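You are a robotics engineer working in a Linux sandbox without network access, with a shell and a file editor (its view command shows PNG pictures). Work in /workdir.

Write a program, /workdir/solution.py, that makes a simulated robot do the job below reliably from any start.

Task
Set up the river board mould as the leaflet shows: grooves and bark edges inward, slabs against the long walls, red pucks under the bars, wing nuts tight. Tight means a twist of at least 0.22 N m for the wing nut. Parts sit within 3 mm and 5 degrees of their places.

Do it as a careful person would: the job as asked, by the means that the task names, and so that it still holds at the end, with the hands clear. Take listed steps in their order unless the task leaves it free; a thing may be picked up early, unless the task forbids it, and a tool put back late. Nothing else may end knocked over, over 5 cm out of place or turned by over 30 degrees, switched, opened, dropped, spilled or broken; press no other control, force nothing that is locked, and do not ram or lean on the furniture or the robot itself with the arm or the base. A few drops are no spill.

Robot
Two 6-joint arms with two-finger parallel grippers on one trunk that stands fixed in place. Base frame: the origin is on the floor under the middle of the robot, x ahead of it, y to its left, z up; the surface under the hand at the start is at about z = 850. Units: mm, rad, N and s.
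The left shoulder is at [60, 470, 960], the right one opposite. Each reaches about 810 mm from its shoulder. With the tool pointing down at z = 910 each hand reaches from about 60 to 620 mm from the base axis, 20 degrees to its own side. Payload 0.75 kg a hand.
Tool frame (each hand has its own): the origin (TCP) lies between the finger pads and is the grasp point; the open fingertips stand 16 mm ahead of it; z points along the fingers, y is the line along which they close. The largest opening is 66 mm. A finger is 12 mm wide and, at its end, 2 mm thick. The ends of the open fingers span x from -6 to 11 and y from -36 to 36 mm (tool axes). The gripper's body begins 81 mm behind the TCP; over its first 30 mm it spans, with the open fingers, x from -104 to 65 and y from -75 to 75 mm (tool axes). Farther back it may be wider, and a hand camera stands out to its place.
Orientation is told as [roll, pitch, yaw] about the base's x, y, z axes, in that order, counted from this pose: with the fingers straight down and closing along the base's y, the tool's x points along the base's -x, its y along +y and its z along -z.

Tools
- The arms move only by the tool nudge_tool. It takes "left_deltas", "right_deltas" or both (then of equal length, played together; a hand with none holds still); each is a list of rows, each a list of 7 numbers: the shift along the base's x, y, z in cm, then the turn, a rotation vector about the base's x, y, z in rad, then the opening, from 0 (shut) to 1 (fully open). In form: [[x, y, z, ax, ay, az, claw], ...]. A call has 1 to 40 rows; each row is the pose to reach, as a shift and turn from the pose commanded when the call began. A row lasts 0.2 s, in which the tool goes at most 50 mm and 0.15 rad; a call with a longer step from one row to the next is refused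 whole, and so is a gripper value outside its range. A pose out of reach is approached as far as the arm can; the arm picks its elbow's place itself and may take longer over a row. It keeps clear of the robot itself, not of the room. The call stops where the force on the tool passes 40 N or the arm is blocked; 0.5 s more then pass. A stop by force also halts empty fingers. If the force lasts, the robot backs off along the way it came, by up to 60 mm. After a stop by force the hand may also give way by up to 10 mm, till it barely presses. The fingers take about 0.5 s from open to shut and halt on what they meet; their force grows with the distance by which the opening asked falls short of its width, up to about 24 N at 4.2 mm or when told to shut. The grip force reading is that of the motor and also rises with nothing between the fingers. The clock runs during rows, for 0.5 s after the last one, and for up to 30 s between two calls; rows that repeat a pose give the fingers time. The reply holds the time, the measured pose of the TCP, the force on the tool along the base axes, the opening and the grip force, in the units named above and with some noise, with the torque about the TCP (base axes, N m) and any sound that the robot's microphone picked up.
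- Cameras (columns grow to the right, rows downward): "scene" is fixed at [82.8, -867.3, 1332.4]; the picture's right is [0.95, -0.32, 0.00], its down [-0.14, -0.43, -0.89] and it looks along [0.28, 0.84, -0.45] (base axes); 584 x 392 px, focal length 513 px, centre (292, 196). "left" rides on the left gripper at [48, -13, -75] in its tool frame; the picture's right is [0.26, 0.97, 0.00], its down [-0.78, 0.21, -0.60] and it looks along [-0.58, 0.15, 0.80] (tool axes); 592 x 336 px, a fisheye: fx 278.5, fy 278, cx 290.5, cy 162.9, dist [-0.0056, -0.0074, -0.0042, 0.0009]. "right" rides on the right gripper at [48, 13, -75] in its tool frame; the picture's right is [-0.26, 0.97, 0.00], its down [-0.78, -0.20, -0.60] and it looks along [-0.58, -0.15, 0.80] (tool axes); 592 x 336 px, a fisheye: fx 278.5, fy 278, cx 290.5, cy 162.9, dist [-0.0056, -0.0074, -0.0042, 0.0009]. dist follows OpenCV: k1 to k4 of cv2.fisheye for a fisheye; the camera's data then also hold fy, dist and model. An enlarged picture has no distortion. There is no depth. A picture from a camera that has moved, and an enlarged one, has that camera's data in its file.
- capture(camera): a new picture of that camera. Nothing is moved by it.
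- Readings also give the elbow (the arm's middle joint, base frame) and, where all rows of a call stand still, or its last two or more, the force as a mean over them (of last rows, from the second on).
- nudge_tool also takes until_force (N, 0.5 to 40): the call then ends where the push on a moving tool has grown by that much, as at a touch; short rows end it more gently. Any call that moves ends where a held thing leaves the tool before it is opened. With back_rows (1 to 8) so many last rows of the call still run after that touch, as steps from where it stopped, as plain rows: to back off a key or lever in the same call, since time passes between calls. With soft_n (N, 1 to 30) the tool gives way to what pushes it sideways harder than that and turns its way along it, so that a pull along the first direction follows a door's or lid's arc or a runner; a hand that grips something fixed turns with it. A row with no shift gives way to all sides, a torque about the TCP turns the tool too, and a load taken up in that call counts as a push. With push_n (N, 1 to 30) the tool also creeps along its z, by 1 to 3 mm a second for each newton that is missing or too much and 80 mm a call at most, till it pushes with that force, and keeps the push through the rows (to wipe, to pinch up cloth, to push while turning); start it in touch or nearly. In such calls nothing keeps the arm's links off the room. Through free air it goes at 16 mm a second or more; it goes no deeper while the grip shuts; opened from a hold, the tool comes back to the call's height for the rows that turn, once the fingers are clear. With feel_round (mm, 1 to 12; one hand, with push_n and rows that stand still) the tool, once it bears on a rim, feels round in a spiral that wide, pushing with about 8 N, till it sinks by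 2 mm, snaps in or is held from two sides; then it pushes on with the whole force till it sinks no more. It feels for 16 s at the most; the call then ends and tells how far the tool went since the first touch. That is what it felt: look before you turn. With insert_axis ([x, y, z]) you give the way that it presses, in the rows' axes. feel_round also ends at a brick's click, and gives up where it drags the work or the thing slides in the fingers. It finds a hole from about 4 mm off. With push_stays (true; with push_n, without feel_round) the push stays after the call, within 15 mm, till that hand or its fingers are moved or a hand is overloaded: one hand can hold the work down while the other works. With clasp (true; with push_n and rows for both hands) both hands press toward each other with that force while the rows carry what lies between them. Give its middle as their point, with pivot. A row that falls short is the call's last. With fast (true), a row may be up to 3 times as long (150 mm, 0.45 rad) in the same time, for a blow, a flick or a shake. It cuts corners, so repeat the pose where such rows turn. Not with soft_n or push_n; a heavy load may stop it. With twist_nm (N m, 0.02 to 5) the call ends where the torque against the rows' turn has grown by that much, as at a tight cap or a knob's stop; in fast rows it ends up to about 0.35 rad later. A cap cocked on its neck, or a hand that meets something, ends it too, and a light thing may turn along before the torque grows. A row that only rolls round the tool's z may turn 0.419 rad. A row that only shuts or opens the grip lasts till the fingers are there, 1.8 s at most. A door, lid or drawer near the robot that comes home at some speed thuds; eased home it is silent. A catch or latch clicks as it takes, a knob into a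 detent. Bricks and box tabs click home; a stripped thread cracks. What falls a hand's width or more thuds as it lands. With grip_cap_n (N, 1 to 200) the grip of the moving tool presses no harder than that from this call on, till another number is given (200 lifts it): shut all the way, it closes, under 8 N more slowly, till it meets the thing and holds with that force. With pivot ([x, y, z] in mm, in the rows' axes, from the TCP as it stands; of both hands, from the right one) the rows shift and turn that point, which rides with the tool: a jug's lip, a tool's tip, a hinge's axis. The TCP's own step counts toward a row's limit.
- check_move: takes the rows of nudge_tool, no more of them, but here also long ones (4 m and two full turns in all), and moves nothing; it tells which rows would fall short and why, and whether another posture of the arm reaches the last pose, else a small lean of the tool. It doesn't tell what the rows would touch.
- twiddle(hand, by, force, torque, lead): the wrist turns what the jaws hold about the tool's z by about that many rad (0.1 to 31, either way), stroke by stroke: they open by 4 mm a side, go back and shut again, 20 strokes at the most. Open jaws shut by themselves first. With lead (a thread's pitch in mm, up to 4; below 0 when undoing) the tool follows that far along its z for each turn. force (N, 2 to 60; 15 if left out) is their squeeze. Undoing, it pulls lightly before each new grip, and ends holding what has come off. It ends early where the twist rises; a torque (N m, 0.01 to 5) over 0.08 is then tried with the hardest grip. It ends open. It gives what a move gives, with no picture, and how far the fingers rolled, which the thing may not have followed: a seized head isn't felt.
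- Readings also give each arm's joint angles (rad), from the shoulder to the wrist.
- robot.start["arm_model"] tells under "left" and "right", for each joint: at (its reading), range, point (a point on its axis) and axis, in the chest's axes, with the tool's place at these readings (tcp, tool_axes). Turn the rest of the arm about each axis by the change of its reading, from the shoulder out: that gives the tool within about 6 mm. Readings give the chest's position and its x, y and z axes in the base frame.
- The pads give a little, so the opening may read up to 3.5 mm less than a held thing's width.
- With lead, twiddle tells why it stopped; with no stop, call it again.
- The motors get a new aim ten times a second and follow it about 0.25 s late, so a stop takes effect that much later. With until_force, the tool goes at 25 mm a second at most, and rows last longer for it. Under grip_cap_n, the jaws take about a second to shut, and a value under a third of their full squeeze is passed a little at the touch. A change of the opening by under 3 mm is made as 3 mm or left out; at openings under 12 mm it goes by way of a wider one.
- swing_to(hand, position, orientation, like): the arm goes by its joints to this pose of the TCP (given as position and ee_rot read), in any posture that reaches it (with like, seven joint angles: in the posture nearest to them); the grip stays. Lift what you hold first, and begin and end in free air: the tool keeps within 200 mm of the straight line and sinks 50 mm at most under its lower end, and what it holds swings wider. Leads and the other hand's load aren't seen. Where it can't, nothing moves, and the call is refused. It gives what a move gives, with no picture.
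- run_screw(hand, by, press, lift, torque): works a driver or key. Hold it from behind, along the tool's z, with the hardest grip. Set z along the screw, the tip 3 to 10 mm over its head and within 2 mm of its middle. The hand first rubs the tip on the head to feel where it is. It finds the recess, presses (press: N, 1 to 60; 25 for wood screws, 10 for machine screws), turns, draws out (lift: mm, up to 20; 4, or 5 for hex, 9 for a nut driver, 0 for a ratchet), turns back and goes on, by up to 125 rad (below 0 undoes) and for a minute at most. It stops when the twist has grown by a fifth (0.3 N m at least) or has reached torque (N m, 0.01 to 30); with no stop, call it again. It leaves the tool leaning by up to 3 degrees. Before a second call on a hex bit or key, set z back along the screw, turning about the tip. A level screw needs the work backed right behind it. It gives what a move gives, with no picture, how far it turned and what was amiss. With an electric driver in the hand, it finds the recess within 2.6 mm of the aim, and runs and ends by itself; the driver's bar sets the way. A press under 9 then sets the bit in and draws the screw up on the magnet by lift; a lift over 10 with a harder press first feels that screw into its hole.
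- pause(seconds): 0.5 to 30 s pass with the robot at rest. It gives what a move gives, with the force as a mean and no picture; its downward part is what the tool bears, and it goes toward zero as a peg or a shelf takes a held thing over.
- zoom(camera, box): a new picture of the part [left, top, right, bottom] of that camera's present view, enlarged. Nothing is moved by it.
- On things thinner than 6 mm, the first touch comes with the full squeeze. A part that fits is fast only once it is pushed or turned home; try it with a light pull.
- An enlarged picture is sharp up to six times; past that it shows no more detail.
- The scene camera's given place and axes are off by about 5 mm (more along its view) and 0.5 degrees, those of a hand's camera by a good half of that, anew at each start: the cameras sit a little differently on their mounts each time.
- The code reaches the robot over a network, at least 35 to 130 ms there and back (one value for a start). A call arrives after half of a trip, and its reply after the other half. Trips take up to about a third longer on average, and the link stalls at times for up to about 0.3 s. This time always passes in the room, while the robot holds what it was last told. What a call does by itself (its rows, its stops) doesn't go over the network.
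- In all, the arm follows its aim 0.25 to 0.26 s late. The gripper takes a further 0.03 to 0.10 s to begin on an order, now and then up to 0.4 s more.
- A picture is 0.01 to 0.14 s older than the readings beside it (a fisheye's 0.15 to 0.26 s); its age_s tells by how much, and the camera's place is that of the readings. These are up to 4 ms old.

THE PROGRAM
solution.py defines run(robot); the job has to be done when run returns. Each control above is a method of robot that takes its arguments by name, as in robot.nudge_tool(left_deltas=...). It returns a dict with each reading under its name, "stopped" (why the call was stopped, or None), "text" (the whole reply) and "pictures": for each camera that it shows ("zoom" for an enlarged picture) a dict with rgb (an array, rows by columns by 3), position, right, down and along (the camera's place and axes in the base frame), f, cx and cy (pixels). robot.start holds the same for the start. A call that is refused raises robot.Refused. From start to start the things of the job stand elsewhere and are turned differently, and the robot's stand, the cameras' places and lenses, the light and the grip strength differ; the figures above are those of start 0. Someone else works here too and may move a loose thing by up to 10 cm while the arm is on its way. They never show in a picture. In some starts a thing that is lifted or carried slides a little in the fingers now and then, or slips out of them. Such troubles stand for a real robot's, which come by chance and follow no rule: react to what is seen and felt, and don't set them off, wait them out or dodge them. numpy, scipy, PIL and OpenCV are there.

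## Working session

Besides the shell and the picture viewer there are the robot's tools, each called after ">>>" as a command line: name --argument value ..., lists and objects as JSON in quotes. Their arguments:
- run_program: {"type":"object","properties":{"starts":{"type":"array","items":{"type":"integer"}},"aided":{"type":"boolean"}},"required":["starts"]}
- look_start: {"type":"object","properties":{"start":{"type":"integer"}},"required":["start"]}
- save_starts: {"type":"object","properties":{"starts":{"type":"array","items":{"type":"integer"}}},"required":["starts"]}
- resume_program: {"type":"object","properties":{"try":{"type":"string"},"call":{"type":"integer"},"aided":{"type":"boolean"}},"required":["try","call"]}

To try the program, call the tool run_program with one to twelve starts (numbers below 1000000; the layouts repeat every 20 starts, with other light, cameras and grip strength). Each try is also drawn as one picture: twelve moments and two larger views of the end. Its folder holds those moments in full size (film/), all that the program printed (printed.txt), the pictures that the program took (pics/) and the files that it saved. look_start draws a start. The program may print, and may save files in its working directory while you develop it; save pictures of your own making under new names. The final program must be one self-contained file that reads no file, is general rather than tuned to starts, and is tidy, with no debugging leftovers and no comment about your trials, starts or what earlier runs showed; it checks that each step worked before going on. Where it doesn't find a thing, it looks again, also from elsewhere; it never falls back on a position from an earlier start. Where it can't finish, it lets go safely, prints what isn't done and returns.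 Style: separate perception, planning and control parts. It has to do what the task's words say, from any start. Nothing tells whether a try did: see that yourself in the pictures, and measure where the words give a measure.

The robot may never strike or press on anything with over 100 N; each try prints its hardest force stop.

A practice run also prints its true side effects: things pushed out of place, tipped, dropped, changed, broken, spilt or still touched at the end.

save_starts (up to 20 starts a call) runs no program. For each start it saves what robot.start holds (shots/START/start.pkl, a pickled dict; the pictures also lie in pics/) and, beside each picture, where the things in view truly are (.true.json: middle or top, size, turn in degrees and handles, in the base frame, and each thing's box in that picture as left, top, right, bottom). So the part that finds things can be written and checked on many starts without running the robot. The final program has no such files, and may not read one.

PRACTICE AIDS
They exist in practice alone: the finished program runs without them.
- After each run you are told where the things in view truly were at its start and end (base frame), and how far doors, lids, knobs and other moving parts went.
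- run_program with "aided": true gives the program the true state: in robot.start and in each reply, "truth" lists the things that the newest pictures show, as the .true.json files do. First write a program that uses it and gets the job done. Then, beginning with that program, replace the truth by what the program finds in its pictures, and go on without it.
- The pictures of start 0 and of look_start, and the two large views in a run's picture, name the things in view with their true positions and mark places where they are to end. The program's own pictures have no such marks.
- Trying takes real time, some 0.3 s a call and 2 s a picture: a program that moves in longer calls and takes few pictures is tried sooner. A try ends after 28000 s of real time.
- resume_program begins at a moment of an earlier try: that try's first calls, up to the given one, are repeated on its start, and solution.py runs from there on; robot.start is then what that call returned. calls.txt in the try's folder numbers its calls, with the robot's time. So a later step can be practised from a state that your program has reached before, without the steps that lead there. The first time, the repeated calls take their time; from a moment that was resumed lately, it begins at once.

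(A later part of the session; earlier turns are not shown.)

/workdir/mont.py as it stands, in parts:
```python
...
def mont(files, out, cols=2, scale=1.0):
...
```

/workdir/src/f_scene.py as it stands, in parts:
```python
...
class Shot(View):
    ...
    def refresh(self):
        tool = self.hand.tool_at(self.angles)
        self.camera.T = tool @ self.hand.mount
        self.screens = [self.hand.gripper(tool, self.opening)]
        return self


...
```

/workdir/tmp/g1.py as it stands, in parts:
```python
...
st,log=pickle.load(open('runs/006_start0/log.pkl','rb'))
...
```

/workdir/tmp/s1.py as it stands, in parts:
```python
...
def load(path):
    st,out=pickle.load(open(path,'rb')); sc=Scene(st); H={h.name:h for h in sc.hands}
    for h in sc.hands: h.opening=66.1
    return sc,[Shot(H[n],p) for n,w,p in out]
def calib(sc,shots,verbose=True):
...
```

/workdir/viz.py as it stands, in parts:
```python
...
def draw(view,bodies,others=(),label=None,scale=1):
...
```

```bash
cd /workdir; cat src/f_scene.py src/g_search.py src/h_space.py src/j_motion.py
```

```text
from e_arm import *
# ======================================================================================
# Perception 2: one Kalman filter over the errors of both arms and the poses of all parts
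# ======================================================================================


class Hand:
    """Where an arm's tool and camera truly are: its chain, corrected by estimated errors."""

    JOINT, BASE, WRIST, MOUNT, DRIFT = (slice(a, b) for a, b in ((0, 22), (22, 25), (25, 31), (31, 37), (37, 43)))
    DRIFT_SPREAD = spread(0.35, 0.1)
    PRIOR = block_diag(np.diag((np.r_[1, 1, 1, 2.5, 2.5, 2.5, [0.25] * 6, 0.1, 0.2, 0.4, 0.4, 0.08, 0.15, 0.6, 0.6,
                                      0.25, 0.25] * DEG) ** 2),
                       np.eye(3) * 3.0 ** 2, spread(1.5, 1.0), spread(2.5, 0.3), DRIFT_SPREAD)

    def __init__(self, start, name):
        self.name, self.chain = name, Chain(start, name)
        self.errors = np.zeros(len(self.PRIOR))
        self.given_mount = inv(pose_from_readings(start, name)) @ pose_from_picture(start['pictures'][name])
        self.lens = start['pictures'][name]
        self.part = None
        self.read(start)
        self.drift_angles = self.angles

    def read(self, readings):
        self.angles = self.chain.angles_from(readings)
        self.opening = readings[self.name + '_width']

    def shift(self, step):
        self.errors = self.errors + step

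    def _joint_terms(self, angles):
        """What the joints' errors grow with: offsets, angles, own weight, the load, and play in the wrist."""
        T, points, axes = self.chain.frames(angles)

        def torques(mass, centre, last):
            return np.einsum('ij,ij->i', np.cross(centre - points, -EZ), axes) * (np.arange(6) <= last) * mass * 0.00981

        own = torques(0.8, points[1:3].mean(0), 1) + torques(0.8, points[2:5:2].mean(0), 2) \
            + torques(0.9, apply(T, (-10, 0, -110)), 5)
        load = torques(self.part.kind.mass, apply(T, self.part.grip[:3, 3]), 5) if self.part else np.zeros(6)
        return np.c_[np.eye(6), np.diag(angles - self.chain.home), np.diag(own - [0, 6, 4, 0, 0, 0])[:, 1:5],
                     np.diag(load)[:, 1:5], np.diag(np.tanh((own + load) / 0.1))[:, 3:5]]

    def fade(self, angles):
        """How much of the error that the last picture left unexplained still holds at these angles."""
        return np.exp(-norm(angles - self.drift_angles) / 0.5)

    def tool_at(self, angles):
        T = self.chain.forward(angles + self._joint_terms(angles) @ self.errors[self.JOINT])
        T = T @ stepped(np.eye(4), self.errors[self.WRIST])
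        return stepped(shifted(T, self.errors[self.BASE]), self.errors[self.DRIFT] * self.fade(angles))

    def tool_rates(self, angles):
        terms = self._joint_terms(angles)
        joints = self.chain.jacobian(angles + terms @ self.errors[self.JOINT]) @ terms
        return np.c_[joints, np.eye(6, 3), own_axes(self.tool_at(angles)), np.zeros((6, 6)), np.eye(6) * self.fade(angles)]

    def angles_for(self, T):
        """The joint readings at which the tool is truly at T."""
        angles = self.chain.inverse(T)
        for _ in range(3):
            angles = self.chain.inverse(T @ inv(self.tool_at(angles)) @ self.chain.forward(angles))
        return angles

    @property
    def tool(self):
        return self.tool_at(self.angles)

    @property
    def mount(self):
        return stepped(self.given_mount, self.errors[self.MOUNT])

    def gripper(self, T=None, opening=None):
        opening = self.opening if opening is None else opening
        return Body('gripper', gripper_shape(round(max(opening, 0), 1)), self.tool if T is None else T)


class Part(Body):
    """A thing of the kit. While a hand holds it, grip is its pose in that tool's frame."""

    def __init__(self, kind, T):
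        super().__init__(kind.name, kind.shape, T)
        self.kind, self.hand, self.grip, self.place = kind, None, None, None

    def shift(self, step):
        if self.hand:
            self.grip = stepped(self.grip, step)
        else:
            self.T = stepped(self.T, step)


class Shot(View):
    """A picture of a hand's camera, with the joint angles at which it was taken."""

    def __init__(self, hand, picture):
        super().__init__(picture, Frame(np.eye(4)))
        self.hand, self.opening = hand, hand.opening
        self.angles = hand.chain.inverse(pose_from_picture(picture) @ inv(hand.given_mount))
        self.refresh()

    def refresh(self):
        tool = self.hand.tool_at(self.angles)
        self.camera.T = tool @ self.hand.mount
        self.screens = [self.hand.gripper(tool, self.opening)]
        return self


class Scene:
    def __init__(self, start):
        self.blocks, self.covariance = {}, np.zeros((0, 0))
        self.hands = [Hand(start, name) for name in ('left', 'right')]
        for hand in self.hands:
            self.reset(hand, Hand.PRIOR)
        self.parts = []

    def reset(self, thing, covariance):
        """Forget what was known about a thing's error, or take a new thing in."""
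        if thing not in self.blocks:
            self.blocks[thing] = slice(len(self.covariance), len(self.covariance) + len(covariance))
            self.covariance = block_diag(self.covariance, covariance)
        block = self.blocks[thing]
        self.covariance[block], self.covariance[:, block] = 0, 0
        self.covariance[block, block] = covariance

    def loosen(self, part, covariance):
        """Allow for an unknown step of a part, told in base axes."""
        axes = own_axes(part.hand.tool) if part.hand else np.eye(6)
        self.covariance[self.blocks[part], self.blocks[part]] += axes.T @ covariance @ axes

    def add(self, part, covariance):
        self.parts.append(part)
        self.reset(part, covariance)
        return part

    def _tool_rates(self, hand, origin):
        rates = np.zeros((6, len(self.covariance)))
        rates[:, self.blocks[hand]] = lever(hand.tool[:3, 3], origin) @ hand.tool_rates(hand.angles)
        return rates

    def _part_rates(self, part):
        rates = self._tool_rates(part.hand, part.at) if part.hand else np.zeros((6, len(self.covariance)))
        rates[:, self.blocks[part]] = own_axes(part.hand.tool) if part.hand else np.eye(6)
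        return rates

    def _redefine(self, part, rates):
        change = np.eye(len(self.covariance))
        change[self.blocks[part]] = rates
        self.covariance = change @ self.covariance @ change.T

    def attach(self, part, hand):
        self._redefine(part, own_axes(hand.tool).T @ (self._part_rates(part) - self._tool_rates(hand, part.at)))
        part.grip = inv(hand.tool) @ part.T
        part.hand, hand.part = hand, part

    def detach(self, part):
        self.follow_hands()
        self._redefine(part, self._part_rates(part))
        part.hand.part = None
        part.hand = part.grip = None

    def follow_hands(self):
        for hand in self.hands:
            if hand.part:
                hand.part.T = hand.tool @ hand.part.grip

    def _renew_drift(self, hand):
        fade, start = hand.fade(hand.angles), self.blocks[hand].start
        block = slice(start + Hand.DRIFT.start, start + Hand.DRIFT.stop)
        self.covariance[block] *= fade
        self.covariance[:, block] *= fade
        self.covariance[block, block] += (1 - fade ** 2) * Hand.DRIFT_SPREAD
        hand.errors[Hand.DRIFT] *= fade
        hand.drift_angles = hand.angles

    def fit(self, shot, parts=None, fingers=False, wide=False):
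        """Fit a shot to the parts and the fingers. Nothing changes until the fit is accepted."""
        hand = shot.hand
        hand.angles = shot.angles
        self._renew_drift(hand)
        self.follow_hands()
        shot.refresh()
        parts = [p for p in (self.parts if parts is None else parts) if shot.shows(apply(p.T, p.shape.cloud)).any()]
        twins = [Body(p.name, p.shape, p.T) for p in parts]
        rates = [self._tool_rates(hand, shot.eye)] + [self._part_rates(p) for p in parts]
        start = self.blocks[hand].start
        rates[0][:, start + Hand.MOUNT.start:start + Hand.MOUNT.stop] = own_axes(hand.tool)
        if fingers:
            twins.append(shot.screens.pop())
            rates.append(self._tool_rates(hand, twins[-1].at))
        rates = np.vstack(rates)
        flaws = block_diag(spread(0.02, 0.01), *[spread(0.12, 0.12 / max(b.shape.radius, 20) / DEG) for b in twins])
        fit = Fit([shot], twins, [shot.camera, *twins], rates @ self.covariance @ rates.T + flaws,
                  [p for p in self.parts if p not in parts])
        fit.gain, fit.twins = self.covariance @ rates.T @ fit.stiffness, dict(zip(parts, twins))
        return (fit.hunt() if wide else fit).settle()

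    def accept(self, fit, trust=True):
        """Take a fit's steps over. Without trust they only give a better start for the next fit."""
        change = fit.gain @ fit.strayed()
        for thing, block in self.blocks.items():
            thing.shift(change[block])
        if trust:
            self.covariance -= fit.gain @ (fit.covariance - np.linalg.inv(fit.information)) @ fit.gain.T
            self.covariance = (self.covariance + self.covariance.T) / 2
        self.follow_hands()
from f_scene import *
# ======================================================================================
# Perception 3: finding parts without knowing where they lie
# ======================================================================================


def board_colour(shots):
    """The middling colour of the wood that fills most of the pictures."""
    pixels = np.vstack([shot.image[::6, ::6].reshape(-1, 3) for shot in shots])
    wooden = (warmth(pixels) > 0.14) & (redness(pixels) < 0.15) & (pixels[:, 0] > 90)
    return np.median(pixels[wooden], 0) if wooden.sum() > 50 else np.array([185.0, 155, 110])


def colour_match(look, rgb, wood):
    """How well colours suit a material, from 0 to 1, in light that gives the board the colour wood."""
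    warm, red, bright = warmth(rgb) - warmth(wood), redness(rgb) - redness(wood), rgb.mean(-1) / wood.mean()
    grey = ramp(-warm, 0.06, 0.13)
    return {DARK: grey * ramp(-bright, -0.8, -0.6),
            WHITE: grey * ramp(bright, 0.6, 0.9),
            METAL: grey * ramp(bright, 0.2, 0.35),
            RED: ramp(red, 0.18, 0.3),
            WALNUT: ramp(-bright, -0.8, -0.65) * ramp(red, 0.01, 0.06) * ramp(-red, -0.3, -0.2),
            ASH: ramp(bright, 0.7, 0.9) * (1 - grey)}[look]


class Overhead:
    """Shots redrawn as seen from straight above at one height: their edges and how well their colour suits a look."""

    DIRECTIONS = 12

    def __init__(self, shots, z, low, high, cell, look, covers=()):
        self.low, self.cell, self.z = np.asarray(low, float), cell, z
        xs, ys = np.meshgrid(*(np.arange(a, b, cell) for a, b in zip(low, high)))
        points = np.dstack([xs, ys, np.full(xs.shape, z)])
        self.seen, sums = np.zeros(xs.shape), np.zeros((*xs.shape, 3))
        for shot in shots:
            seen = shot.shows(points)
            if not seen.any():
                continue
            sparse = points[::3, ::3]
            hidden = shot.hidden(sparse.reshape(-1, 3), covers).reshape(sparse.shape[:2]).astype(np.uint8)
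            seen &= cv2.dilate(hidden, np.ones((3, 3))).repeat(3, 0).repeat(3, 1)[:len(xs), :xs.shape[1]] == 0
            rgb = shot.colours(shot.project(points)[0])
            dx, dy = (cv2.Sobel(np.sqrt(rgb + 10), -1, *order, scale=1 / 4) for order in ((1, 0), (0, 1)))
            energy = (dx * dx + dy * dy).sum(-1) + 0.6
            weight = seen * ((shot.eye[2] - z) / np.linalg.norm(points - shot.eye, axis=-1)) ** 6
            sums += weight[..., None] * np.dstack([(dx * dx - dy * dy).sum(-1) / energy, 2 * (dx * dy).sum(-1) / energy,
                                                   colour_match(look, rgb, board_colour([shot]))])
            self.seen += weight
        means = (sums / (self.seen[..., None] + 0.01)).astype(np.float32)
        unseen = (0.01 / (self.seen + 0.01)).astype(np.float32)
        doubled = 2 * np.pi * np.arange(self.DIRECTIONS) / self.DIRECTIONS
        self.edges = [np.maximum(means[..., 0] * np.cos(a) + means[..., 1] * np.sin(a), 0).astype(np.float32) + 0.25 * unseen
                      for a in doubled]
        self.colour = means[..., 2] + 0.4 * unseen

    def soften(self, tolerance):
        """Let edges count that lie up to tolerance beside their place."""
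        size = 2 * round(tolerance / self.cell) + 1
        self.edges = [cv2.blur(cv2.dilate(layer, np.ones((size, size))), (size, size)) for layer in self.edges]
        return self

    def sweep(self, templates, most, apart):
        """The best places of templates. Each is a pose at x = y = 0, the points and normals of its
        outline, and points inside. Returns scores and poses, with the best first."""
        pad = int(max(np.abs(t[1]).max() for t in templates) / self.cell) + 2
        *edges, colour = (np.pad(layer, pad) for layer in (*self.edges, self.colour))
        rows, columns = self.colour.shape

        def mean(layers, points):
            total = np.zeros((rows, columns), np.float32)
            for layer, (x, y) in zip(layers, np.rint(points / self.cell).astype(int) + pad):
                total += layer[y:y + rows, x:x + columns]
            return total / len(points)

        best, which = np.zeros((rows, columns), np.float32), np.zeros((rows, columns), int)
        for index, (_, outline, normals, inside) in enumerate(templates):
            bins = np.rint(np.arctan2(normals[:, 1], normals[:, 0]) / np.pi * self.DIRECTIONS).astype(int)
            score = mean([edges[b % self.DIRECTIONS] for b in bins], outline) * mean(itertools.repeat(colour), inside)
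            which[score > best] = index
            best = np.maximum(best, score)
        found = []
        for _ in range(most):
            y, x = np.unravel_index(best.argmax(), best.shape)
            found.append((float(best[y, x]), shifted(templates[which[y, x]][0], [*(self.low + np.array([x, y]) * self.cell), 0])))
            cv2.circle(best, (int(x), int(y)), round(apart / self.cell), 0, -1)
        return found


def spread_out(points, count):
    """Indices of some points that lie far from each other."""
    chosen, distance = [0], np.linalg.norm(points - points[0], axis=1)
    while len(chosen) < min(count, len(points)):
        chosen.append(int(distance.argmax()))
        distance = np.minimum(distance, np.linalg.norm(points - points[chosen[-1]], axis=1))
    return chosen


def top_templates(shape, rest, yaws):
    """Templates of the top face of a shape that rests at the pose rest."""
    height = np.sort(apply(rest, shape.samples[:, :3])[:, 2])[-len(shape.samples) // 4]
    seen = shape.seen_from(apply(inv(rest), [0, 0, 1e5]))
    points, normals = apply(rest, seen[:, :3]), seen[:, 6:9] @ rest[:3, :3].T
    top = np.abs(points[:, 2] - height) < 1
    points, normals = points[top], normals[top]
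    some = spread_out(np.c_[points[:, :2] / np.ptp(points[:, :2], axis=0) ** 0.5, normals[:, :2]], 56)
    low, high = points.min(0), points.max(0)
    grid = np.array([[x, y, height - 1] for x in np.linspace(low[0], high[0], 12)[1:-1]
                     for y in np.linspace(low[1], high[1], 12)[1:-1]])
    grid = grid[np.min([solid.distance(apply(inv(rest), grid)) for solid in shape.solids], 0) < -0.5]
    grid = grid[spread_out(grid, 20)]
    turns = [pose(R=rot_z(yaw)) for yaw in yaws]
    return height, [(turn @ rest, *(apply(turn, p)[:, :2] for p in (points[some], normals[some], grid))) for turn in turns]


UPRIGHT, ON_SIDE = np.eye(3), rot(EX * np.pi / 2)


def best_shots(shots, point, count):
    """The shots that see a point from nearest and steepest."""
    seeing = [s for s in shots if s.shows(point, 25) and not s.hidden(point[None])[0]]
    return sorted(seeing, key=lambda s: norm(s.eye - point) ** 3 / s.focal / (s.eye[2] - point[2]) ** 2)[:count]


def evenly_supported(fit, body):
    """The share of a body's edges that the pictures bear out, with a say for the short ones too."""
    hits, directions = [], []
    for edges in fit.edges:
        mine = edges.owner == edges.bodies.index(body)
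        hits.append(np.minimum(edges.matched(edges.linearised([])[0], 1.5)[1][mine] / 0.5, 1))
        directions.append(np.abs(edges.tangents[mine]) @ (np.ptp(body.shape.corners, axis=0) > 100))
    if sum(map(len, hits)) < 12:
        return 0.0
    hits, lengthwise = np.concatenate(hits), np.concatenate(directions) > 0.7
    return float(np.mean([hits[group].mean() for group in (lengthwise, ~lengthwise) if group.any()]))


def tried(kind, T, shots, others, tilt):
    """A guess of a part's pose, settled on the shots that see it best, and how well they bear it out."""
    body = Body(kind.name, kind.shape, T)
    centre = apply(T, kind.shape.centre)
    covariance = lever(centre, body.at) @ spread([2.5, 2.5, 0.7 + tilt / 2], [tilt, tilt, 150 / kind.shape.radius + 1]) \
        @ lever(centre, body.at).T
    fit = Fit(best_shots(shots, centre, 4), [body], [body], covariance, others).hunt(300).settle()
    return evenly_supported(fit, body), body


def candidates(kind, shots, low, high, levels, covers, most):
    """Poses in which a part of this kind may lie on one of the levels, with a rough score."""
    cell = 2.5 if kind.shape.radius > 50 else 1.5
    count = int(kind.period * kind.shape.radius / (1.8 * cell)) + 1
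    found = []
    for R, z in itertools.product((UPRIGHT, ON_SIDE) if kind is END else (UPRIGHT,), levels):
        height, templates = top_templates(kind.shape, kind.resting(R, z), np.arange(count) * kind.period / count)
        found += Overhead(shots, height, low, high, cell, kind.look, covers).soften(cell).sweep(templates, most, 15)
    return sorted(found, key=lambda item: -item[0])[:most + len(levels)]
from f_scene import *
# ======================================================================================
# Planning 1: free space, reach and places to look from
# ======================================================================================


def clearance(a, b, enough=20.0):
    """The gap between two bodies, or enough if it is wider than that."""
    gap = enough
    if norm(apply(a.T, a.shape.centre) - apply(b.T, b.shape.centre)) < a.shape.radius + b.shape.radius + enough:
        for one, other in ((a, b), (b, a)):
            points, corners = apply(inv(other.T) @ one.T, one.shape.cloud), other.shape.corners
            points = points[((points > corners.min(0) - gap) & (points < corners.max(0) + gap)).all(1)]
            if len(points):
                gap = min(gap, *(solid.distance(points).min() for solid in other.shape.solids))
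    return gap


def strain(chain, angles):
    """A cost of postures that grows towards the arm's limits, and is infinite beyond them."""
    room = np.minimum(angles - chain.limits[0], chain.limits[1] - angles)
    cost = (np.maximum(1 - room / [0.3, 0.3, 0.45, 0.3, 0.3, 0.3], 0) ** 2 * [1, 1, 3, 1, 1, 1]).sum(-1)
    return np.where(room.min(-1) > [0.03], cost, np.inf)


def viewpoints(hand, target, distance, yaw=None):
    """Joint angles from which the camera sees the target clear of the fingers, the best first.
    Steep views are preferred, and the tool's yaw is to be near the given one."""
    radial = heading(target - hand.chain.shoulder)
    turns, leans = np.meshgrid(np.arange(-165, 166, 15) * DEG, np.arange(-20, 61, 5) * DEG)
    turns, leans = turns.ravel(), leans.ravel()
    T = np.tile(np.eye(4), (len(turns), 1, 1))
    T[:, :3, :3] = rot_z(radial) @ axis_turns(1, -leans) @ axis_turns(2, turns) @ TOOL_DOWN
    sight = T[:, :3, :3] @ hand.mount[:3, :3] @ unit([0, -0.3, 1])
    T[:, :3, 3] = target - sight * distance - T[:, :3, :3] @ hand.mount[:3, 3]
    angles = hand.chain.inverse(T)
    wanted = radial + wrap(-hand.angles[5]) if yaw is None else yaw
    cost = 4 * np.arccos(-sight[:, 2]) ** 2 + strain(hand.chain, angles) \
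        + np.abs(wrap(radial + turns - wanted)) * (0.3 if yaw is None else 3)
    return [angles[i] for i in np.argsort(cost) if np.isfinite(cost[i])]
from h_space import *
# ======================================================================================
# Control 1: moving one arm and taking its pictures
# ======================================================================================

DEAD_BAND = np.array([2.5, 17.0, 5.0, 2.5, 5.0, 3.0]) * 1e-3
MOST_ROWS = 40


def paced(chain, path, speed):
    """Rows of joint angles along a path, easing in and out. Speed is the share of a row's limit."""
    path = np.array(path)
    poses = chain.forward(path)
    steps = np.array([step_between(a, b) for a, b in zip(poses, poses[1:])])
    lengths = np.maximum(np.linalg.norm(steps[:, :3], axis=1) / 50, np.linalg.norm(steps[:, 3:], axis=1) / 0.15)
    travelled = np.r_[0, np.cumsum(lengths + 1e-6)]
    count = int(travelled[-1] / speed) + 1
    pace = np.minimum(np.minimum(np.arange(count + 2), np.arange(count + 2)[::-1]) + 1, 3) if count > 2 else np.ones(count)
    stations = np.cumsum(pace) / pace.sum() * travelled[-1]
    if count > 2 and np.diff(stations).max() > 1.05 * speed:
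        return paced(chain, path, speed * 0.9)
    return np.array([np.interp(stations, travelled, column) for column in path.T]).T


class Arm:
    """The joints rest anywhere within a dead band round their command, so the command leads
    each joint by the band on the side that it is to move to."""

    def __init__(self, robot, scene, hand):
        self.robot, self.scene, self.hand, self.chain = robot, scene, hand, hand.chain
        self.command, self.bias, self.side = hand.angles.copy(), np.zeros(6), np.zeros(6)
        self.claw = 1.0
        self.reply = robot.start

    def send(self, commands, claw=None, **options):
        """Play commanded joint angles as rows. Returns why the robot stopped, or None."""
        self.claw = self.claw if claw is None else claw
        for first in range(0, len(commands), MOST_ROWS):
            rows, origin = commands[first:first + MOST_ROWS], self.chain.forward(self.command)
            deltas = [[*(step_between(origin, T) * np.repeat([0.1, 1], 3)).tolist(), float(self.claw)]
                      for T in self.chain.forward(np.array(rows))]
            self.reply = self.robot.nudge_tool(**{self.hand.name + '_deltas': deltas}, **options)
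            for hand in self.scene.hands:
                hand.read(self.reply)
            self.scene.follow_hands()
            self.command = rows[-1] if not self.reply['stopped'] else self.hand.angles + self.bias
            if self.reply['stopped']:
                return self.reply['stopped']
        return None

    def follow(self, rows, free=True, hold=1, **options):
        """Lead the joints through rows of wanted angles. Free moves teach the arm its bias."""
        start, side, commands = self.hand.angles, self.side, []
        turning = start
        for row in rows:
            side = np.where(np.abs(row - turning) > 0.0008, np.sign(row - turning), side)
            turning = np.where(np.abs(row - turning) > 0.0008, row, turning)
            commands.append(row + self.bias + DEAD_BAND * side)
        stopped = self.send(commands + commands[-1:] * hold, **options)
        lead, moved = self.command - self.hand.angles, self.hand.angles - start
        self.side = np.clip((lead - self.bias) / DEAD_BAND, -1, 1)
        if free and not stopped:
            self.side = np.where((np.abs(moved) > 0.002) & (np.abs(side) == 1), side, self.side)
            self.bias = lead - DEAD_BAND * self.side
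        return stopped

    def glide(self, path, speed=0.7, **options):
        """Go along a path of joint angles."""
        path = [self.hand.angles, *path]
        dense = np.vstack([np.linspace(a, b, int(norm(b - a) / 0.05) + 2)[:-1] for a, b in zip(path, path[1:])] + path[-1:])
        return self.follow(paced(self.chain, dense, speed), **options)

    def line(self, T, speed=0.2, **options):
        """Take the tool straight to T."""
        start = self.hand.tool
        count = int(norm(step_between(start, T) * np.repeat([1, 150], 3)) / 15) + 1
        return self.glide([self.hand.angles_for(blend(start, T, (i + 1) / count)) for i in range(count)], speed, **options)

    def set_opening(self, opening, **options):
        return self.send([self.command] * 3, claw=np.clip(opening / FULL_OPENING, 0, 1), **options)

    def shoot(self, points, least=130):
        """An enlarged picture that shows these points, at least so many pixels to each side."""
        lens, local = self.hand.lens, apply(inv(self.hand.tool @ self.hand.mount), np.atleast_2d(points))
        off_axis = np.arctan2(np.linalg.norm(local[:, :2], axis=1), local[:, 2])
        size = np.array(lens['rgb'].shape[1::-1])
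        pixels = np.clip(unit(local[:, :2]) * off_axis[:, None] * lens['f'] + [lens['cx'], lens['cy']],
                         [size[0] * 0.15, 0], [size[0] * 0.85, size[1]])
        middle = (pixels.min(0) + pixels.max(0)) / 2
        half = np.maximum(np.ptp(pixels, axis=0) / 2 + 10, least)
        box = np.r_[np.maximum(middle - half, 0), np.minimum(middle + half, size)]
        reply = self.robot.zoom(camera=self.hand.name, box=box.tolist())
        return Shot(self.hand, reply['pictures']['zoom'])
```

```bash
cd /workdir; cat solution.py tmp/s1.py tmp/s3.py viz.py mont.py; ls start0/pics
```

```text
import sys,os,time,pickle
sys.path.insert(0,'/workdir'); sys.path.insert(0,'/workdir/src')
from j_motion import *
SURVEY=[(400,40,320,0),(400,40,300,-80),(560,20,300,-60),(580,260,320,0),(440,200,320,0),(300,200,320,0),(430,330,320,-80),(300,470,320,0),(440,480,320,0),(590,500,320,0),(450,560,320,75)]
def run(robot):
    scene=Scene(robot.start); arms=[Arm(robot,scene,h) for h in scene.hands]; out=[]
    def park(a,s): a.glide([a.chain.inverse(pose((260,s*480,1100),TOOL_DOWN))])
    park(arms[0],1)
    for a,s in ((arms[1],-1),(arms[0],1)):
        for x,y,dist,yaw in SURVEY:
            a.glide(viewpoints(a.hand,np.array([x,s*y,865.]),dist,s*yaw*DEG)[:1],hold=2)
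            r=robot.zoom(camera=a.hand.name,box=[100,0,492,220])
            out.append((a.hand.name,a.reply[a.hand.name+'_width'],r['pictures']['zoom']))
        park(a,s)
    pickle.dump((robot.start,out),open('survey.pkl','wb'))
import sys,time,pickle,glob; sys.path.insert(0,'/workdir')
from viz import *
from g_search import *
np.set_printoptions(precision=2,suppress=True,linewidth=170)
class K:
    def __init__(s,name,shape): s.name,s.shape,s.mass=name,shape,0
def load(path):
    st,out=pickle.load(open(path,'rb')); sc=Scene(st); H={h.name:h for h in sc.hands}
    for h in sc.hands: h.opening=66.1
    return sc,[Shot(H[n],p) for n,w,p in out]
def calib(sc,shots,verbose=True):
    t=time.time()
    for h in sc.hands:
        for s in [s for s in shots if s.hand is h][3:6]:
            f=sc.fit(s,[],fingers=True,wide=True); sc.accept(f)
        if verbose: print(h.name,'mount',h.errors[Hand.MOUNT]*[1,1,1,57,57,57],f.support())
    shape=plate_shape(); z=879.
    hh,tem=top_templates(shape,pose((0,0,z)),np.arange(-180,0,4)*DEG)
    o=Overhead([s.refresh() for s in shots if s.hand.name=='right'][:6],hh,(100,-400),(800,400),5,DARK).soften(8)
    c=o.sweep(tem,3,60)
    if verbose: print(hh,[(round(a,2),T[:3,3],round(heading(T[:3,0])/DEG)) for a,T in c],time.time()-t)
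    plate=sc.add(Part(K('plate',shape),c[0][1]),spread([25,25,3],[0.02,0.02,5]))
    for h in sc.hands[::-1]:
        mine=[s for s in shots if s.hand is h]
        for i,s in enumerate(mine):
            if len(Edges(s.refresh(),[plate]))<120: continue
            f=sc.fit(s,wide=True); sc.accept(f,False); f=sc.fit(s,wide=True); sup=f.support()
            if verbose: print(h.name,i,np.round(sup,2),f.strayed()[:6]*[1,1,1,57,57,57],plate.at,round(heading(plate.T[:3,0])/DEG,2))
            if sup[0]>0.45: sc.accept(f)
    if verbose: print(time.time()-t)
    return plate
if __name__=='__main__':
    for p in sys.argv[1:]:
        sc,shots=load(p+'/survey.pkl'); plate=calib(sc,shots)
    mont([draw(s.refresh(),[plate]) for s in shots[:6]+shots[11:17]],'tmp/a.png',4,0.65)
import sys; sys.path.insert(0,'/workdir/tmp')
from s1 import *
for p in sys.argv[1:]:
    sc,shots=load(p+'/survey.pkl'); plate=calib(sc,shots,False); [s.refresh() for s in shots]
    board=plate.at[2]-17; known=[plate]; print(p)
    for kind in (LONG,CLAMP,WALNUT_SLAB,ASH_SLAB,PUCK,END,WASHER):
        t=time.time()
        c=candidates(kind,shots,(200,-560),(720,740),[board+h for h in kind.heights],[],kind.count+3); t1=time.time()
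        res=[(sc0,)+tried(kind,T,shots,known,4 if kind is END else 0.5) for sc0,T in c]
        print(kind.name,round(t1-t,1),round(time.time()-t1,1))
        n=0
        for sc0,sup,b in sorted(res,key=lambda r:-r[1]*r[0]**.5):
            from h_space import clearance
            ok=n<kind.count and all(clearance(b,k)>-3 for k in known)
            if ok: known.append(b); n+=1
            print('   ','*' if ok else ' ',round(sc0,2),round(sup,2),apply(b.T,kind.shape.centre).round(0),round(heading(b.T[:3,0])/DEG),round(angle_between(b.T[:3,2],EZ)/DEG))
mont([draw(shots[i],known) for i in (3,4,6,8,13,14,15,19,20,21)],'tmp/a.png',4,0.65)
import sys; sys.path.insert(0,'/workdir/src')
from d_vision import *
from mont import mont
def draw(view,bodies,others=(),label=None,scale=1):
    im=np.clip(view.image[:,:,::-1],0,255).astype(np.uint8).copy()
    im=cv2.resize(im,None,fx=scale,fy=scale,interpolation=cv2.INTER_CUBIC)
    e=Edges(view,bodies,others)
    if len(e):
        e.search(4); m,w=e.matched(np.zeros(len(e)),1.5)
        for u,ww in zip(e.pixels,w):
            cv2.circle(im,tuple(np.rint(((u+0.5)*scale-0.5)*16).astype(int).tolist()),14,(0,255,0) if ww>0.3 else (255,0,255),-1,cv2.LINE_AA,4)
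    if label: cv2.putText(im,str(label),(5,20),0,0.6,(0,255,255),2)
    return im
def cam_pose(p):
    R=np.c_[p['right'],p['down'],p['along']]; U,_,V=np.linalg.svd(R)
    return pose(p['position'],U@V)
import sys, cv2, numpy as np
def mont(files, out, cols=2, scale=1.0):
    ims=[cv2.imread(f) if isinstance(f,str) else f for f in files]
    ims=[cv2.resize(i,None,fx=scale,fy=scale,interpolation=cv2.INTER_CUBIC if scale>1 else cv2.INTER_AREA) for i in ims]
    h=max(i.shape[0] for i in ims); w=max(i.shape[1] for i in ims)
    rows=(len(ims)+cols-1)//cols
    M=np.zeros((rows*h,cols*w,3),np.uint8)
    for k,i in enumerate(ims):
        r,c=divmod(k,cols); M[r*h:r*h+i.shape[0],c*w:c*w+i.shape[1]]=i
    cv2.imwrite(out,M)
if __name__=='__main__':
    mont(sys.argv[4:],sys.argv[1],int(sys.argv[2]),float(sys.argv[3]))
000_left.json
000_left.png
000_right.json
000_right.png
000_scene.json
000_scene.png
```

View /workdir/start0/pics/000_scene.png

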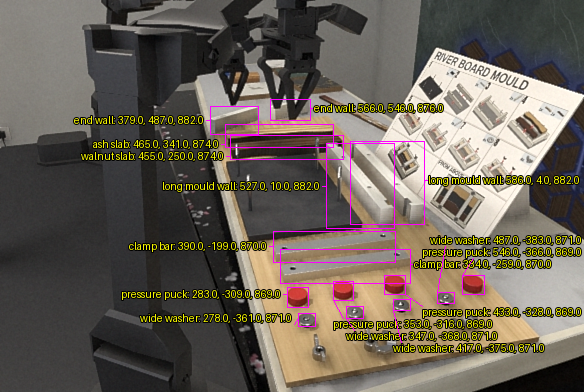

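```bash
cd /workdir; ls runs/005_start0/pics | head -100; cat runs/005_start0/calls.txt | head -5; python3 - <<'E'
import json
t=json.load(open('shots/0/pics/000_scene.true.json'))
print(json.dumps(t)[:5000])
E
```

```text
000_left.json
000_left.png
000_right.json
000_right.png
000_scene.json
000_scene.png
004_zoom.json
004_zoom.png
006_zoom.json
006_zoom.png
009_zoom.json
009_zoom.png
011_zoom.json
011_zoom.png
013_zoom.json
013_zoom.png
016_zoom.json
016_zoom.png
018_zoom.json
018_zoom.png
022_zoom.json
022_zoom.png
024_zoom.json
024_zoom.png
026_zoom.json
026_zoom.png
027_zoom.json
027_zoom.png
030_zoom.json
030_zoom.png
033_zoom.json
033_zoom.png
034_zoom.json
034_zoom.png
037_zoom.json
037_zoom.png
038_zoom.json
038_zoom.png
040_zoom.json
040_zoom.png
041_zoom.json
041_zoom.png
1 2.6 s nudge_tool
2 5.2 s nudge_tool
3 5.3 s zoom
4 8.2 s nudge_tool
5 8.3 s zoom
{"time_s": 0.0, "things": [{"name": "long mould wall", "centre": [527.0, 10.0, 882.0], "size": [340.0, 25.0, 40.0], "yaw": -96.0, "tilt": 0, "foot_top_z": [862.0, 902.0], "box": [326, 143, 394, 228]}, {"name": "end wall", "centre": [379.0, 487.0, 882.0], "size": [20.0, 162.0, 40.0], "yaw": -62.0, "tilt": 0, "foot_top_z": [862.0, 902.0], "box": [210, 106, 258, 134]}, {"name": "clamp bar", "centre": [390.0, -199.0, 870.0], "size": [28.0, 210.0, 16.0], "yaw": -96.0, "tilt": 0, "foot_top_z": [862.0, 878.0], "box": [273, 231, 395, 262]}, {"name": "long mould wall", "centre": [586.0, 4.0, 882.0], "size": [340.0, 25.0, 40.0], "yaw": 84.0, "tilt": 0, "foot_top_z": [862.0, 902.0], "box": [350, 141, 424, 224]}, {"name": "end wall", "centre": [566.0, 546.0, 876.0], "size": [20.0, 162.0, 40.0], "yaw": -59.0, "tilt": 7, "foot_top_z": [850.0, 903.0], "box": [270, 99, 310, 120]}, {"name": "clamp bar", "centre": [384.0, -259.0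, 870.0], "size": [28.0, 210.0, 16.0], "yaw": -96.0, "tilt": 0, "foot_top_z": [862.0, 878.0], "box": [280, 249, 410, 283]}, {"name": "walnut slab", "centre": [455.0, 250.0, 874.0], "size": [278.0, 55.0, 25.0], "yaw": 174.0, "tilt": 0, "foot_top_z": [862.0, 887.0], "box": [230, 135, 343, 159]}, {"name": "ash slab", "centre": [465.0, 341.0, 874.0], "size": [278.0, 57.0, 25.0], "yaw": 174.0, "tilt": 0, "foot_top_z": [862.0, 887.0], "box": [225, 124, 333, 147]}, {"name": "pressure puck", "centre": [283.0, -309.0, 869.0], "size": [30.0, 30.0, 15.0], "yaw": -96.0, "tilt": 0, "foot_top_z": [862.0, 877.0], "box": [287, 287, 308, 307]}, {"name": "wide washer", "centre": [278.0, -361.0, 871.0], "size": [24.0, 23.0, 2.0], "yaw": -96.0, "tilt": 0, "foot_top_z": [870.0, 872.0], "box": [298, 313, 315, 326]}, {"name": "pressure puck", "centre": [353.0, -316.0, 869.0], "size": [30.0, 30.0, 15.0], "yaw": -96.0, "tilt": 0, "foot_top_z": [862.0, 877.0], "box": [333, 281, 353, 300]}, {"name": "wide washer", "centre": [347.0, -368.0, 871.0], "size": [24.0, 23.0, 2.0], "yaw": -96.0, "tilt": 0, "foot_top_z": [870.0, 872.0], "box": [346, 306, 363, 318]}, {"name": "pressure puck", "centre": [433.0, -328.0, 869.0], "size": [30.0, 30.0, 15.0], "yaw": 84.0, "tilt": 0, "foot_top_z": [862.0, 877.0], "box": [384, 275, 405, 294]}, {"name": "wide washer", "centre": [417.0, -375.0, 871.0], "size": [24.0, 23.0, 2.0], "yaw": -96.0, "tilt": 0, "foot_top_z": [870.0, 872.0], "box": [393, 299, 410, 310]}, {"name": "pressure puck", "centre": [546.0, -366.0, 869.0], "size": [30.0, 30.0, 15.0], "yaw": -24.0, "tilt": 0, "foot_top_z": [862.0, 877.0], "box": [462, 275, 484, 294]}, {"name": "wide washer", "centre": [487.0, -383.0, 871.0], "size": [24.0, 23.0, 2.0], "yaw": -96.0, "tilt": 0, "foot_top_z": [870.0, 872.0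], "box": [437, 292, 454, 303]}]}
```

```bash
cd /workdir; rm -f tmp/a.png; python3 mont.py tmp/a.png 6 0.42 runs/005_start0/pics/0[0-9][0-9]_zoom.png; ls runs/00[2-4]*/pics/*zoom.png | wc -l;  ls runs/00[2-4]*/pics/*zoom.png
```

```text
27
runs/002_start0/pics/001_zoom.png
runs/002_start0/pics/002_zoom.png
runs/002_start0/pics/003_zoom.png
runs/002_start0/pics/004_zoom.png
runs/002_start0/pics/005_zoom.png
runs/002_start0/pics/006_zoom.png
runs/002_start0/pics/007_zoom.png
runs/002_start0/pics/008_zoom.png
runs/002_start0/pics/009_zoom.png
runs/002_start0/pics/010_zoom.png
runs/002_start0/pics/011_zoom.png
runs/002_start0/pics/012_zoom.png
runs/004_start17/pics/004_zoom.png
runs/004_start17/pics/005_zoom.png
runs/004_start17/pics/006_zoom.png
runs/004_start17/pics/007_zoom.png
runs/004_start17/pics/008_zoom.png
runs/004_start17/pics/009_zoom.png
runs/004_start17/pics/010_zoom.png
runs/004_start17/pics/011_zoom.png
runs/004_start17/pics/012_zoom.png
runs/004_start17/pics/013_zoom.png
runs/004_start17/pics/014_zoom.png
runs/004_start17/pics/015_zoom.png
runs/004_start17/pics/016_zoom.png
runs/004_start17/pics/017_zoom.png
runs/004_start17/pics/018_zoom.png
```

View /workdir/tmp/a.png

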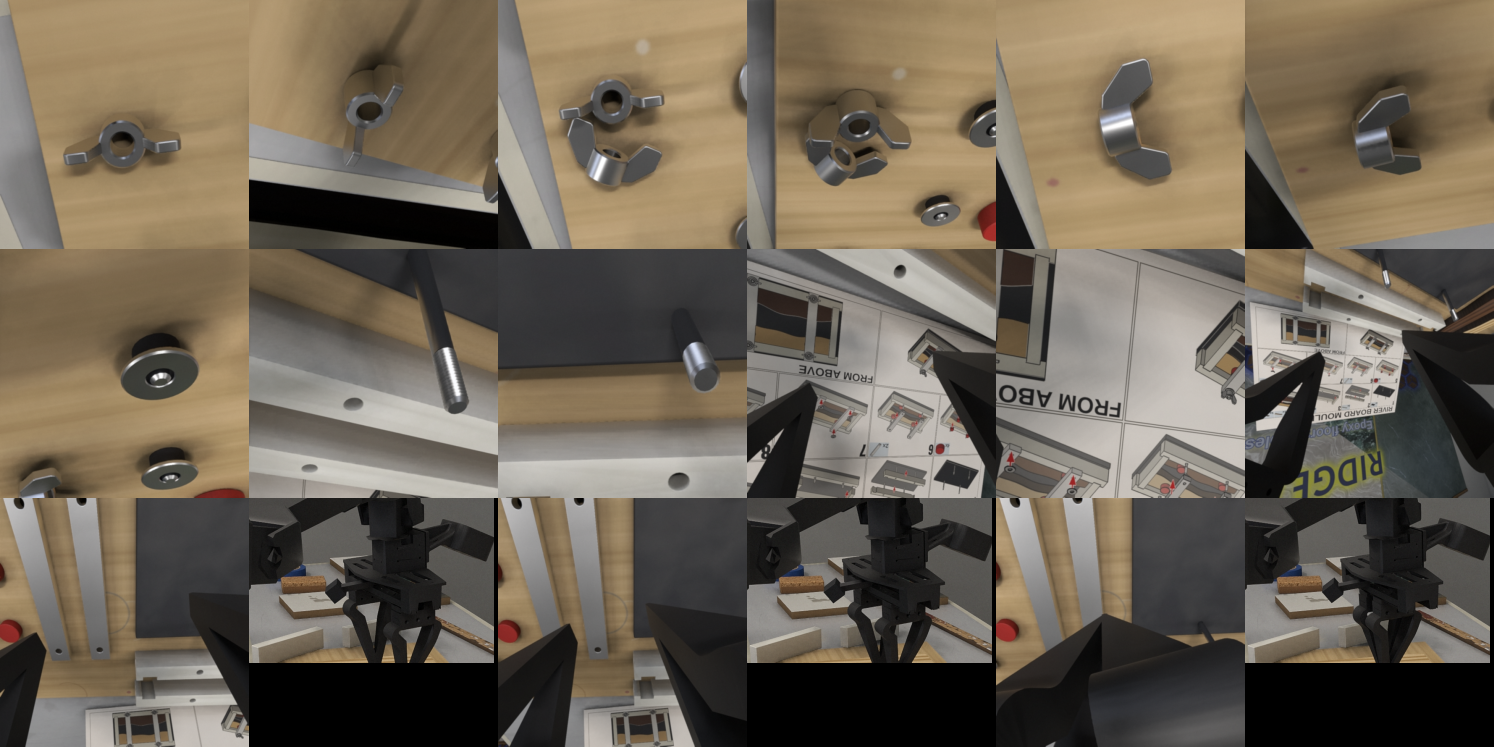

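```bash
cd /workdir; rm -f tmp/a.png; python3 mont.py tmp/a.png 7 0.38 runs/002_start0/pics/*zoom.png runs/004_start17/pics/*zoom.png
```

```text
(no output)
```

View /workdir/tmp/a.png

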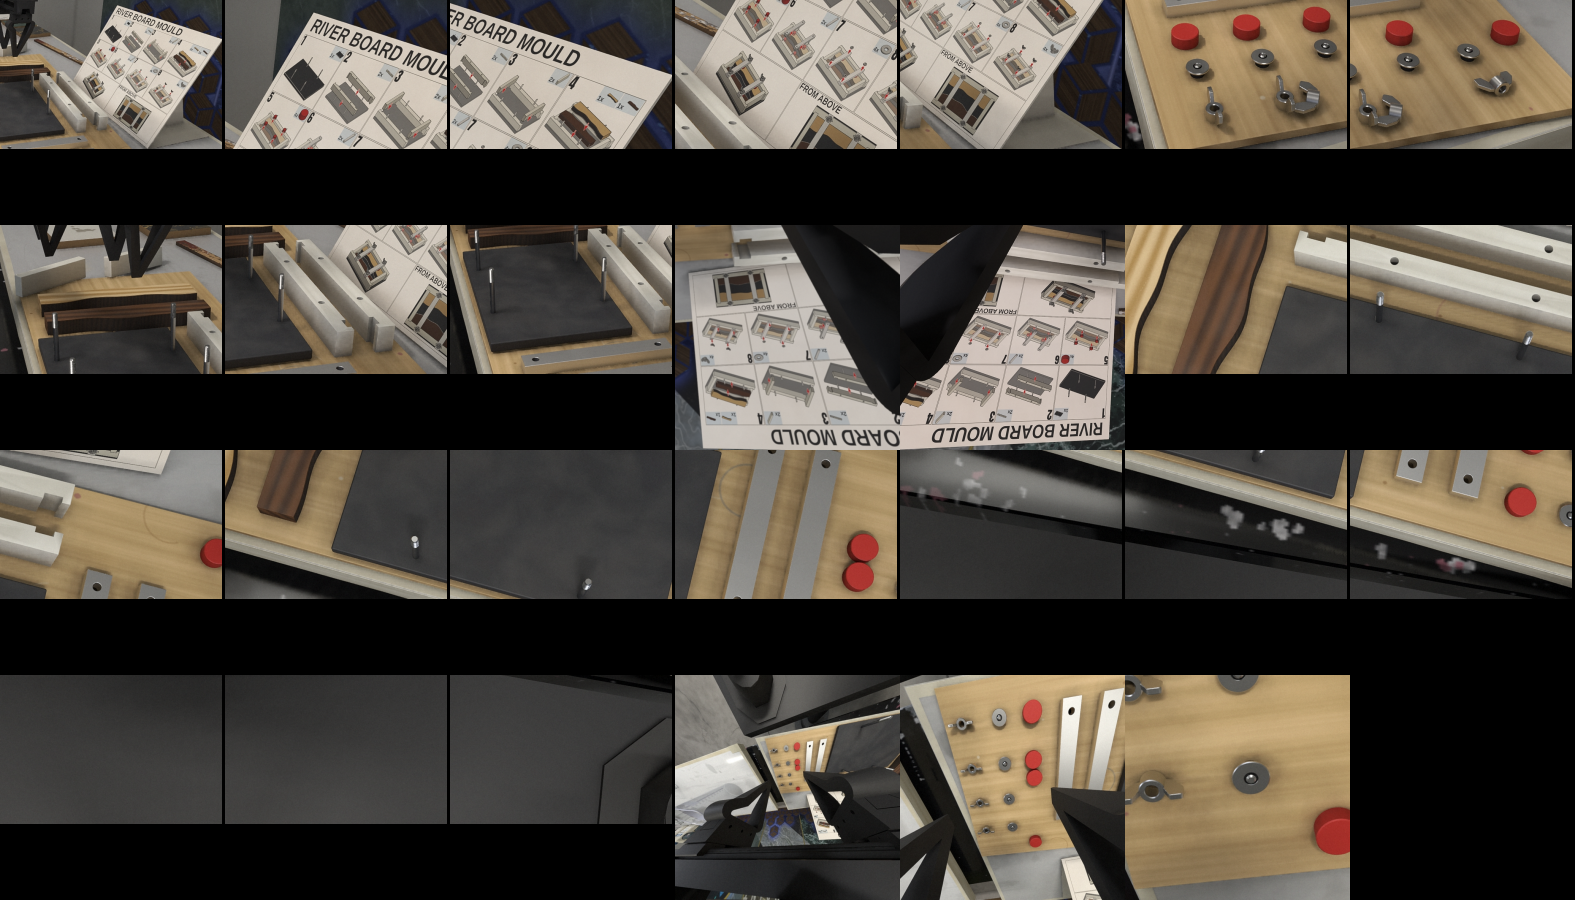

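```bash
cd /workdir; cat ba.py; cat tmp/g3.py | head -60; python3 - <<'E'
import pickle
l=pickle.load(open('/workdir/runs/005_start0/log.pkl','rb'))
print(type(l),len(l)); 
for i,e in enumerate(l[:14]):
    print(i,type(e), [type(x) if not isinstance(x,str) else x for x in e] if isinstance(e,(tuple,list)) else list(e)[:5])
E
```

```text
import sys; sys.path.insert(0,'/workdir')
from viz import *
from scipy.spatial import cKDTree
def shape_ba(views,bodies,makers,params,free,widths=(4,3,2,1.5,1,1,0.8),psig=5.0,others=()):
    """makers: body->function(params)->Shape"""
    names=list(params); frames=list(free); n=6*len(frames); prior=[f.T.copy() for f in frames]; p0=dict(params)
    K=np.zeros((n+len(names),)*2)
    for i,f in enumerate(frames): K[6*i:6*i+6,6*i:6*i+6]=np.linalg.inv(free[f])
    K[n:,n:]=np.eye(len(names))/psig**2
    for width in widths:
        for b,m in makers.items(): b.shape=m(params)
        pert={b:[m({**params,k:params[k]+0.01}) for k in names] for b,m in makers.items()}
        E=[]
        for v in views:
            e=Edges(v,bodies,others,4.0)
            if not len(e): continue
            e.search(max(4,2.5*width)); off,J=e.linearised(frames); Js=np.zeros((len(e),len(names)))
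            for bi,b in enumerate(bodies):
                m=e.owner==bi
                if b not in makers or not m.any(): continue
                eye=apply(inv(b.T),v.eye)
                for k,s in enumerate(pert[b]):
                    q=s.seen_from(eye)[:,:3]; d,j=cKDTree(q).query(e.local[m])
                    du=((v.project(apply(b.T,q[j]))[0]-e.pixels[m])*e.normals[m]).sum(1)/0.01
                    Js[m,k]=np.where(d<0.05,du,0)
            E.append((e,np.c_[J,Js]))
        x=np.zeros(len(K)); s0=np.r_[np.concatenate([step_between(T,f.T) for T,f in zip(prior,frames)]),[params[k]-p0[k] for k in names]]
        for it in range(6):
            H=K.copy(); g=-K@(s0+x); tot=0;cnt=0
            for e,J in E:
                m,w=e.matched(J@x,width); tot+=w.sum();cnt+=len(w); w=w/(2*width)**2
                c=np.flatnonzero(np.abs(J).sum(0)>0); Jc=J[:,c]
                H[np.ix_(c,c)]+=Jc.T@(Jc*w[:,None]); g[c]+=Jc.T@(w*m)
            x+=np.linalg.solve(H,g)
        for i,f in enumerate(frames): f.T=stepped(f.T,x[6*i:6*i+6])
        for k,dx in zip(names,x[n:]): params[k]+=dx
        print(width,round(tot/cnt,3),' '.join(f'{k}={v:.2f}' for k,v in params.items()))
    for b,m in makers.items(): b.shape=m(params)
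    print('sd',' '.join(f'{k}={v:.2f}' for k,v in zip(names,np.sqrt(np.diag(np.linalg.inv(H)))[n:])))
def rough_fingers(T,w):
    s=Shape(1)
    for sg in (-1,1):
        s.solids.append(Solid(np.array([[x,sg*(y+w/2),z] for x,y,z in [(-6,0,17),(11,0,17),(-6,3,17),(11,3,17),(-42,0,-45),(22,0,-45),(-42,26,-45),(22,26,-45),(-42,0,-85),(22,0,-85),(-42,26,-85),(22,26,-85)]])))
    s.solids.append(Solid(box_corners((-45,20),(-75,75),(-120,-80))))
    return Body('f',s,T,2)
import sys; sys.path.insert(0,'/workdir'); sys.path.insert(0,'/workdir/tmp')
from g1 import *
C=stepped(M['right'],np.array([-3.04,1.74,4.57,-.002,-.003,.001]))
def plane(i,sg,a,b):
    v=View(z[i][1],Frame(C)); w=z[i][2]['right_width']; n=unit(np.cross(v.rays(a),v.rays(b)))
    e=v.eye*[1,sg,1]-[0,w/2,0]; n=n*[1,sg,1]; return n,n@e
def line(name,L):
    P=[plane(*l) for l in L]; N=np.array([p[0] for p in P]); d=np.array([p[1] for p in P])
    for zz in (16,0,-29): 
        x=np.linalg.lstsq(N[:,:2],d-N[:,2]*zz,rcond=None)[0]; print(name,zz,x,N[:,:2]@x+N[:,2]*zz-d)
line('outer',[(5,1,(452,228),(591,231)),(5,-1,(87,319),(0,365)),(11,-1,(213,287),(0,400)),(11,1,(308,262),(591,333))])
line('innerA',[(5,-1,(87,319),(0,379)),(11,-1,(213,287),(96,413)),(11,1,(308,265),(375,405)),(5,1,(452,230),(591,322))])
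line('innerB',[(5,-1,(111,363),(64,590)),(11,-1,(229,335),(214,590)),(5,1,(454,282),(591,538)),(9,1,(360,305),(462,590))])
<class 'tuple'> 2
0 <class 'dict'> ['stopped', 'text', 'clock', 'left_position', 'left_ee_rot']
1 <class 'list'> [<class 'tuple'>, <class 'tuple'>, <class 'tuple'>, <class 'tuple'>, <class 'tuple'>, <class 'tuple'>, <class 'tuple'>, <class 'tuple'>, <class 'tuple'>, <class 'tuple'>, <class 'tuple'>, <class 'tuple'>, <class 'tuple'>, <class 'tuple'>, <class 'tuple'>, <class 'tuple'>, <class 'tuple'>, <class 'tuple'>, <class 'tuple'>, <class 'tuple'>, <class 'tuple'>, <class 'tuple'>, <class 'tuple'>, <class 'tuple'>, <class 'tuple'>, <class 'tuple'>, <class 'tuple'>, <class 'tuple'>, <class 'tuple'>, <class 'tuple'>, <class 'tuple'>, <class 'tuple'>, <class 'tuple'>, <class 'tuple'>, <class 'tuple'>]
```

```bash
cd /workdir; rm -f tmp/a.png; python3 - <<'E'
import cv2
from mont import mont
f=['004','009','013','016']
c=[(290,350),(260,320),(330,280),(330,310)]
ims=[]
for n,(x,y) in zip(f,c):
    im=cv2.imread(f'runs/005_start0/pics/{n}_zoom.png')
    ims.append(im[y-180:y+180,x-180:x+180])
mont(ims,'tmp/a.png',4,1.1)
E
```

```text
(no output)
```

View /workdir/tmp/a.png

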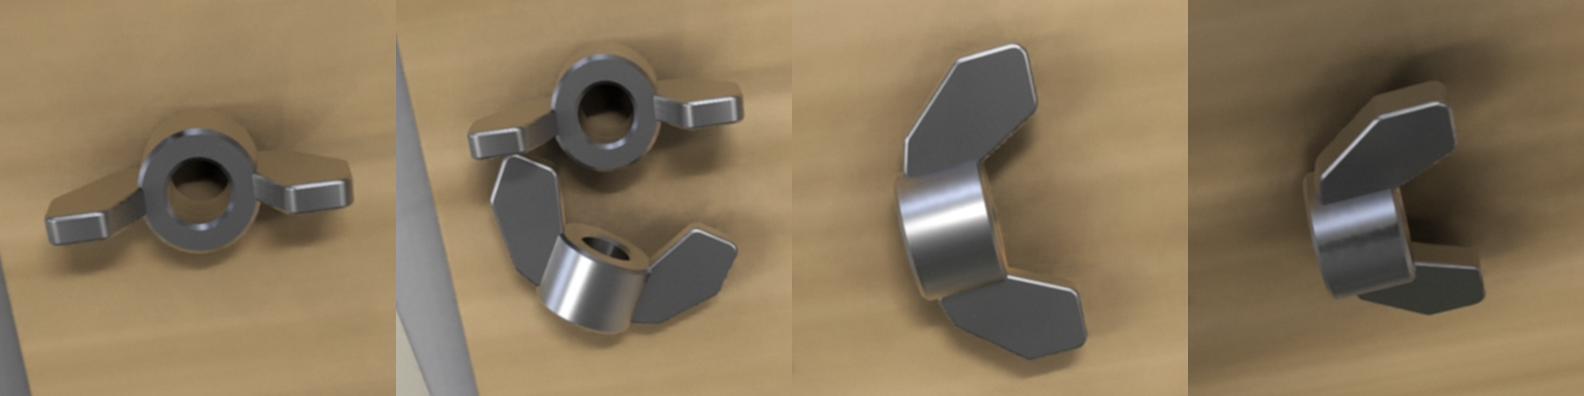

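```bash
cd /workdir; rm -f tmp/a.png; cat > tmp/v1.py <<'E'
import sys; sys.path.insert(0,'/workdir/tmp')
from s1 import *
sc,shots=load(sys.argv[1]+'/survey.pkl'); plate=calib(sc,shots,False)
mont([draw(s.refresh(),[plate],label=i) for i,s in enumerate(shots)],'tmp/a.png',6,0.45)
E
python3 tmp/v1.py runs/010_start1
```

```text
(no output)
```

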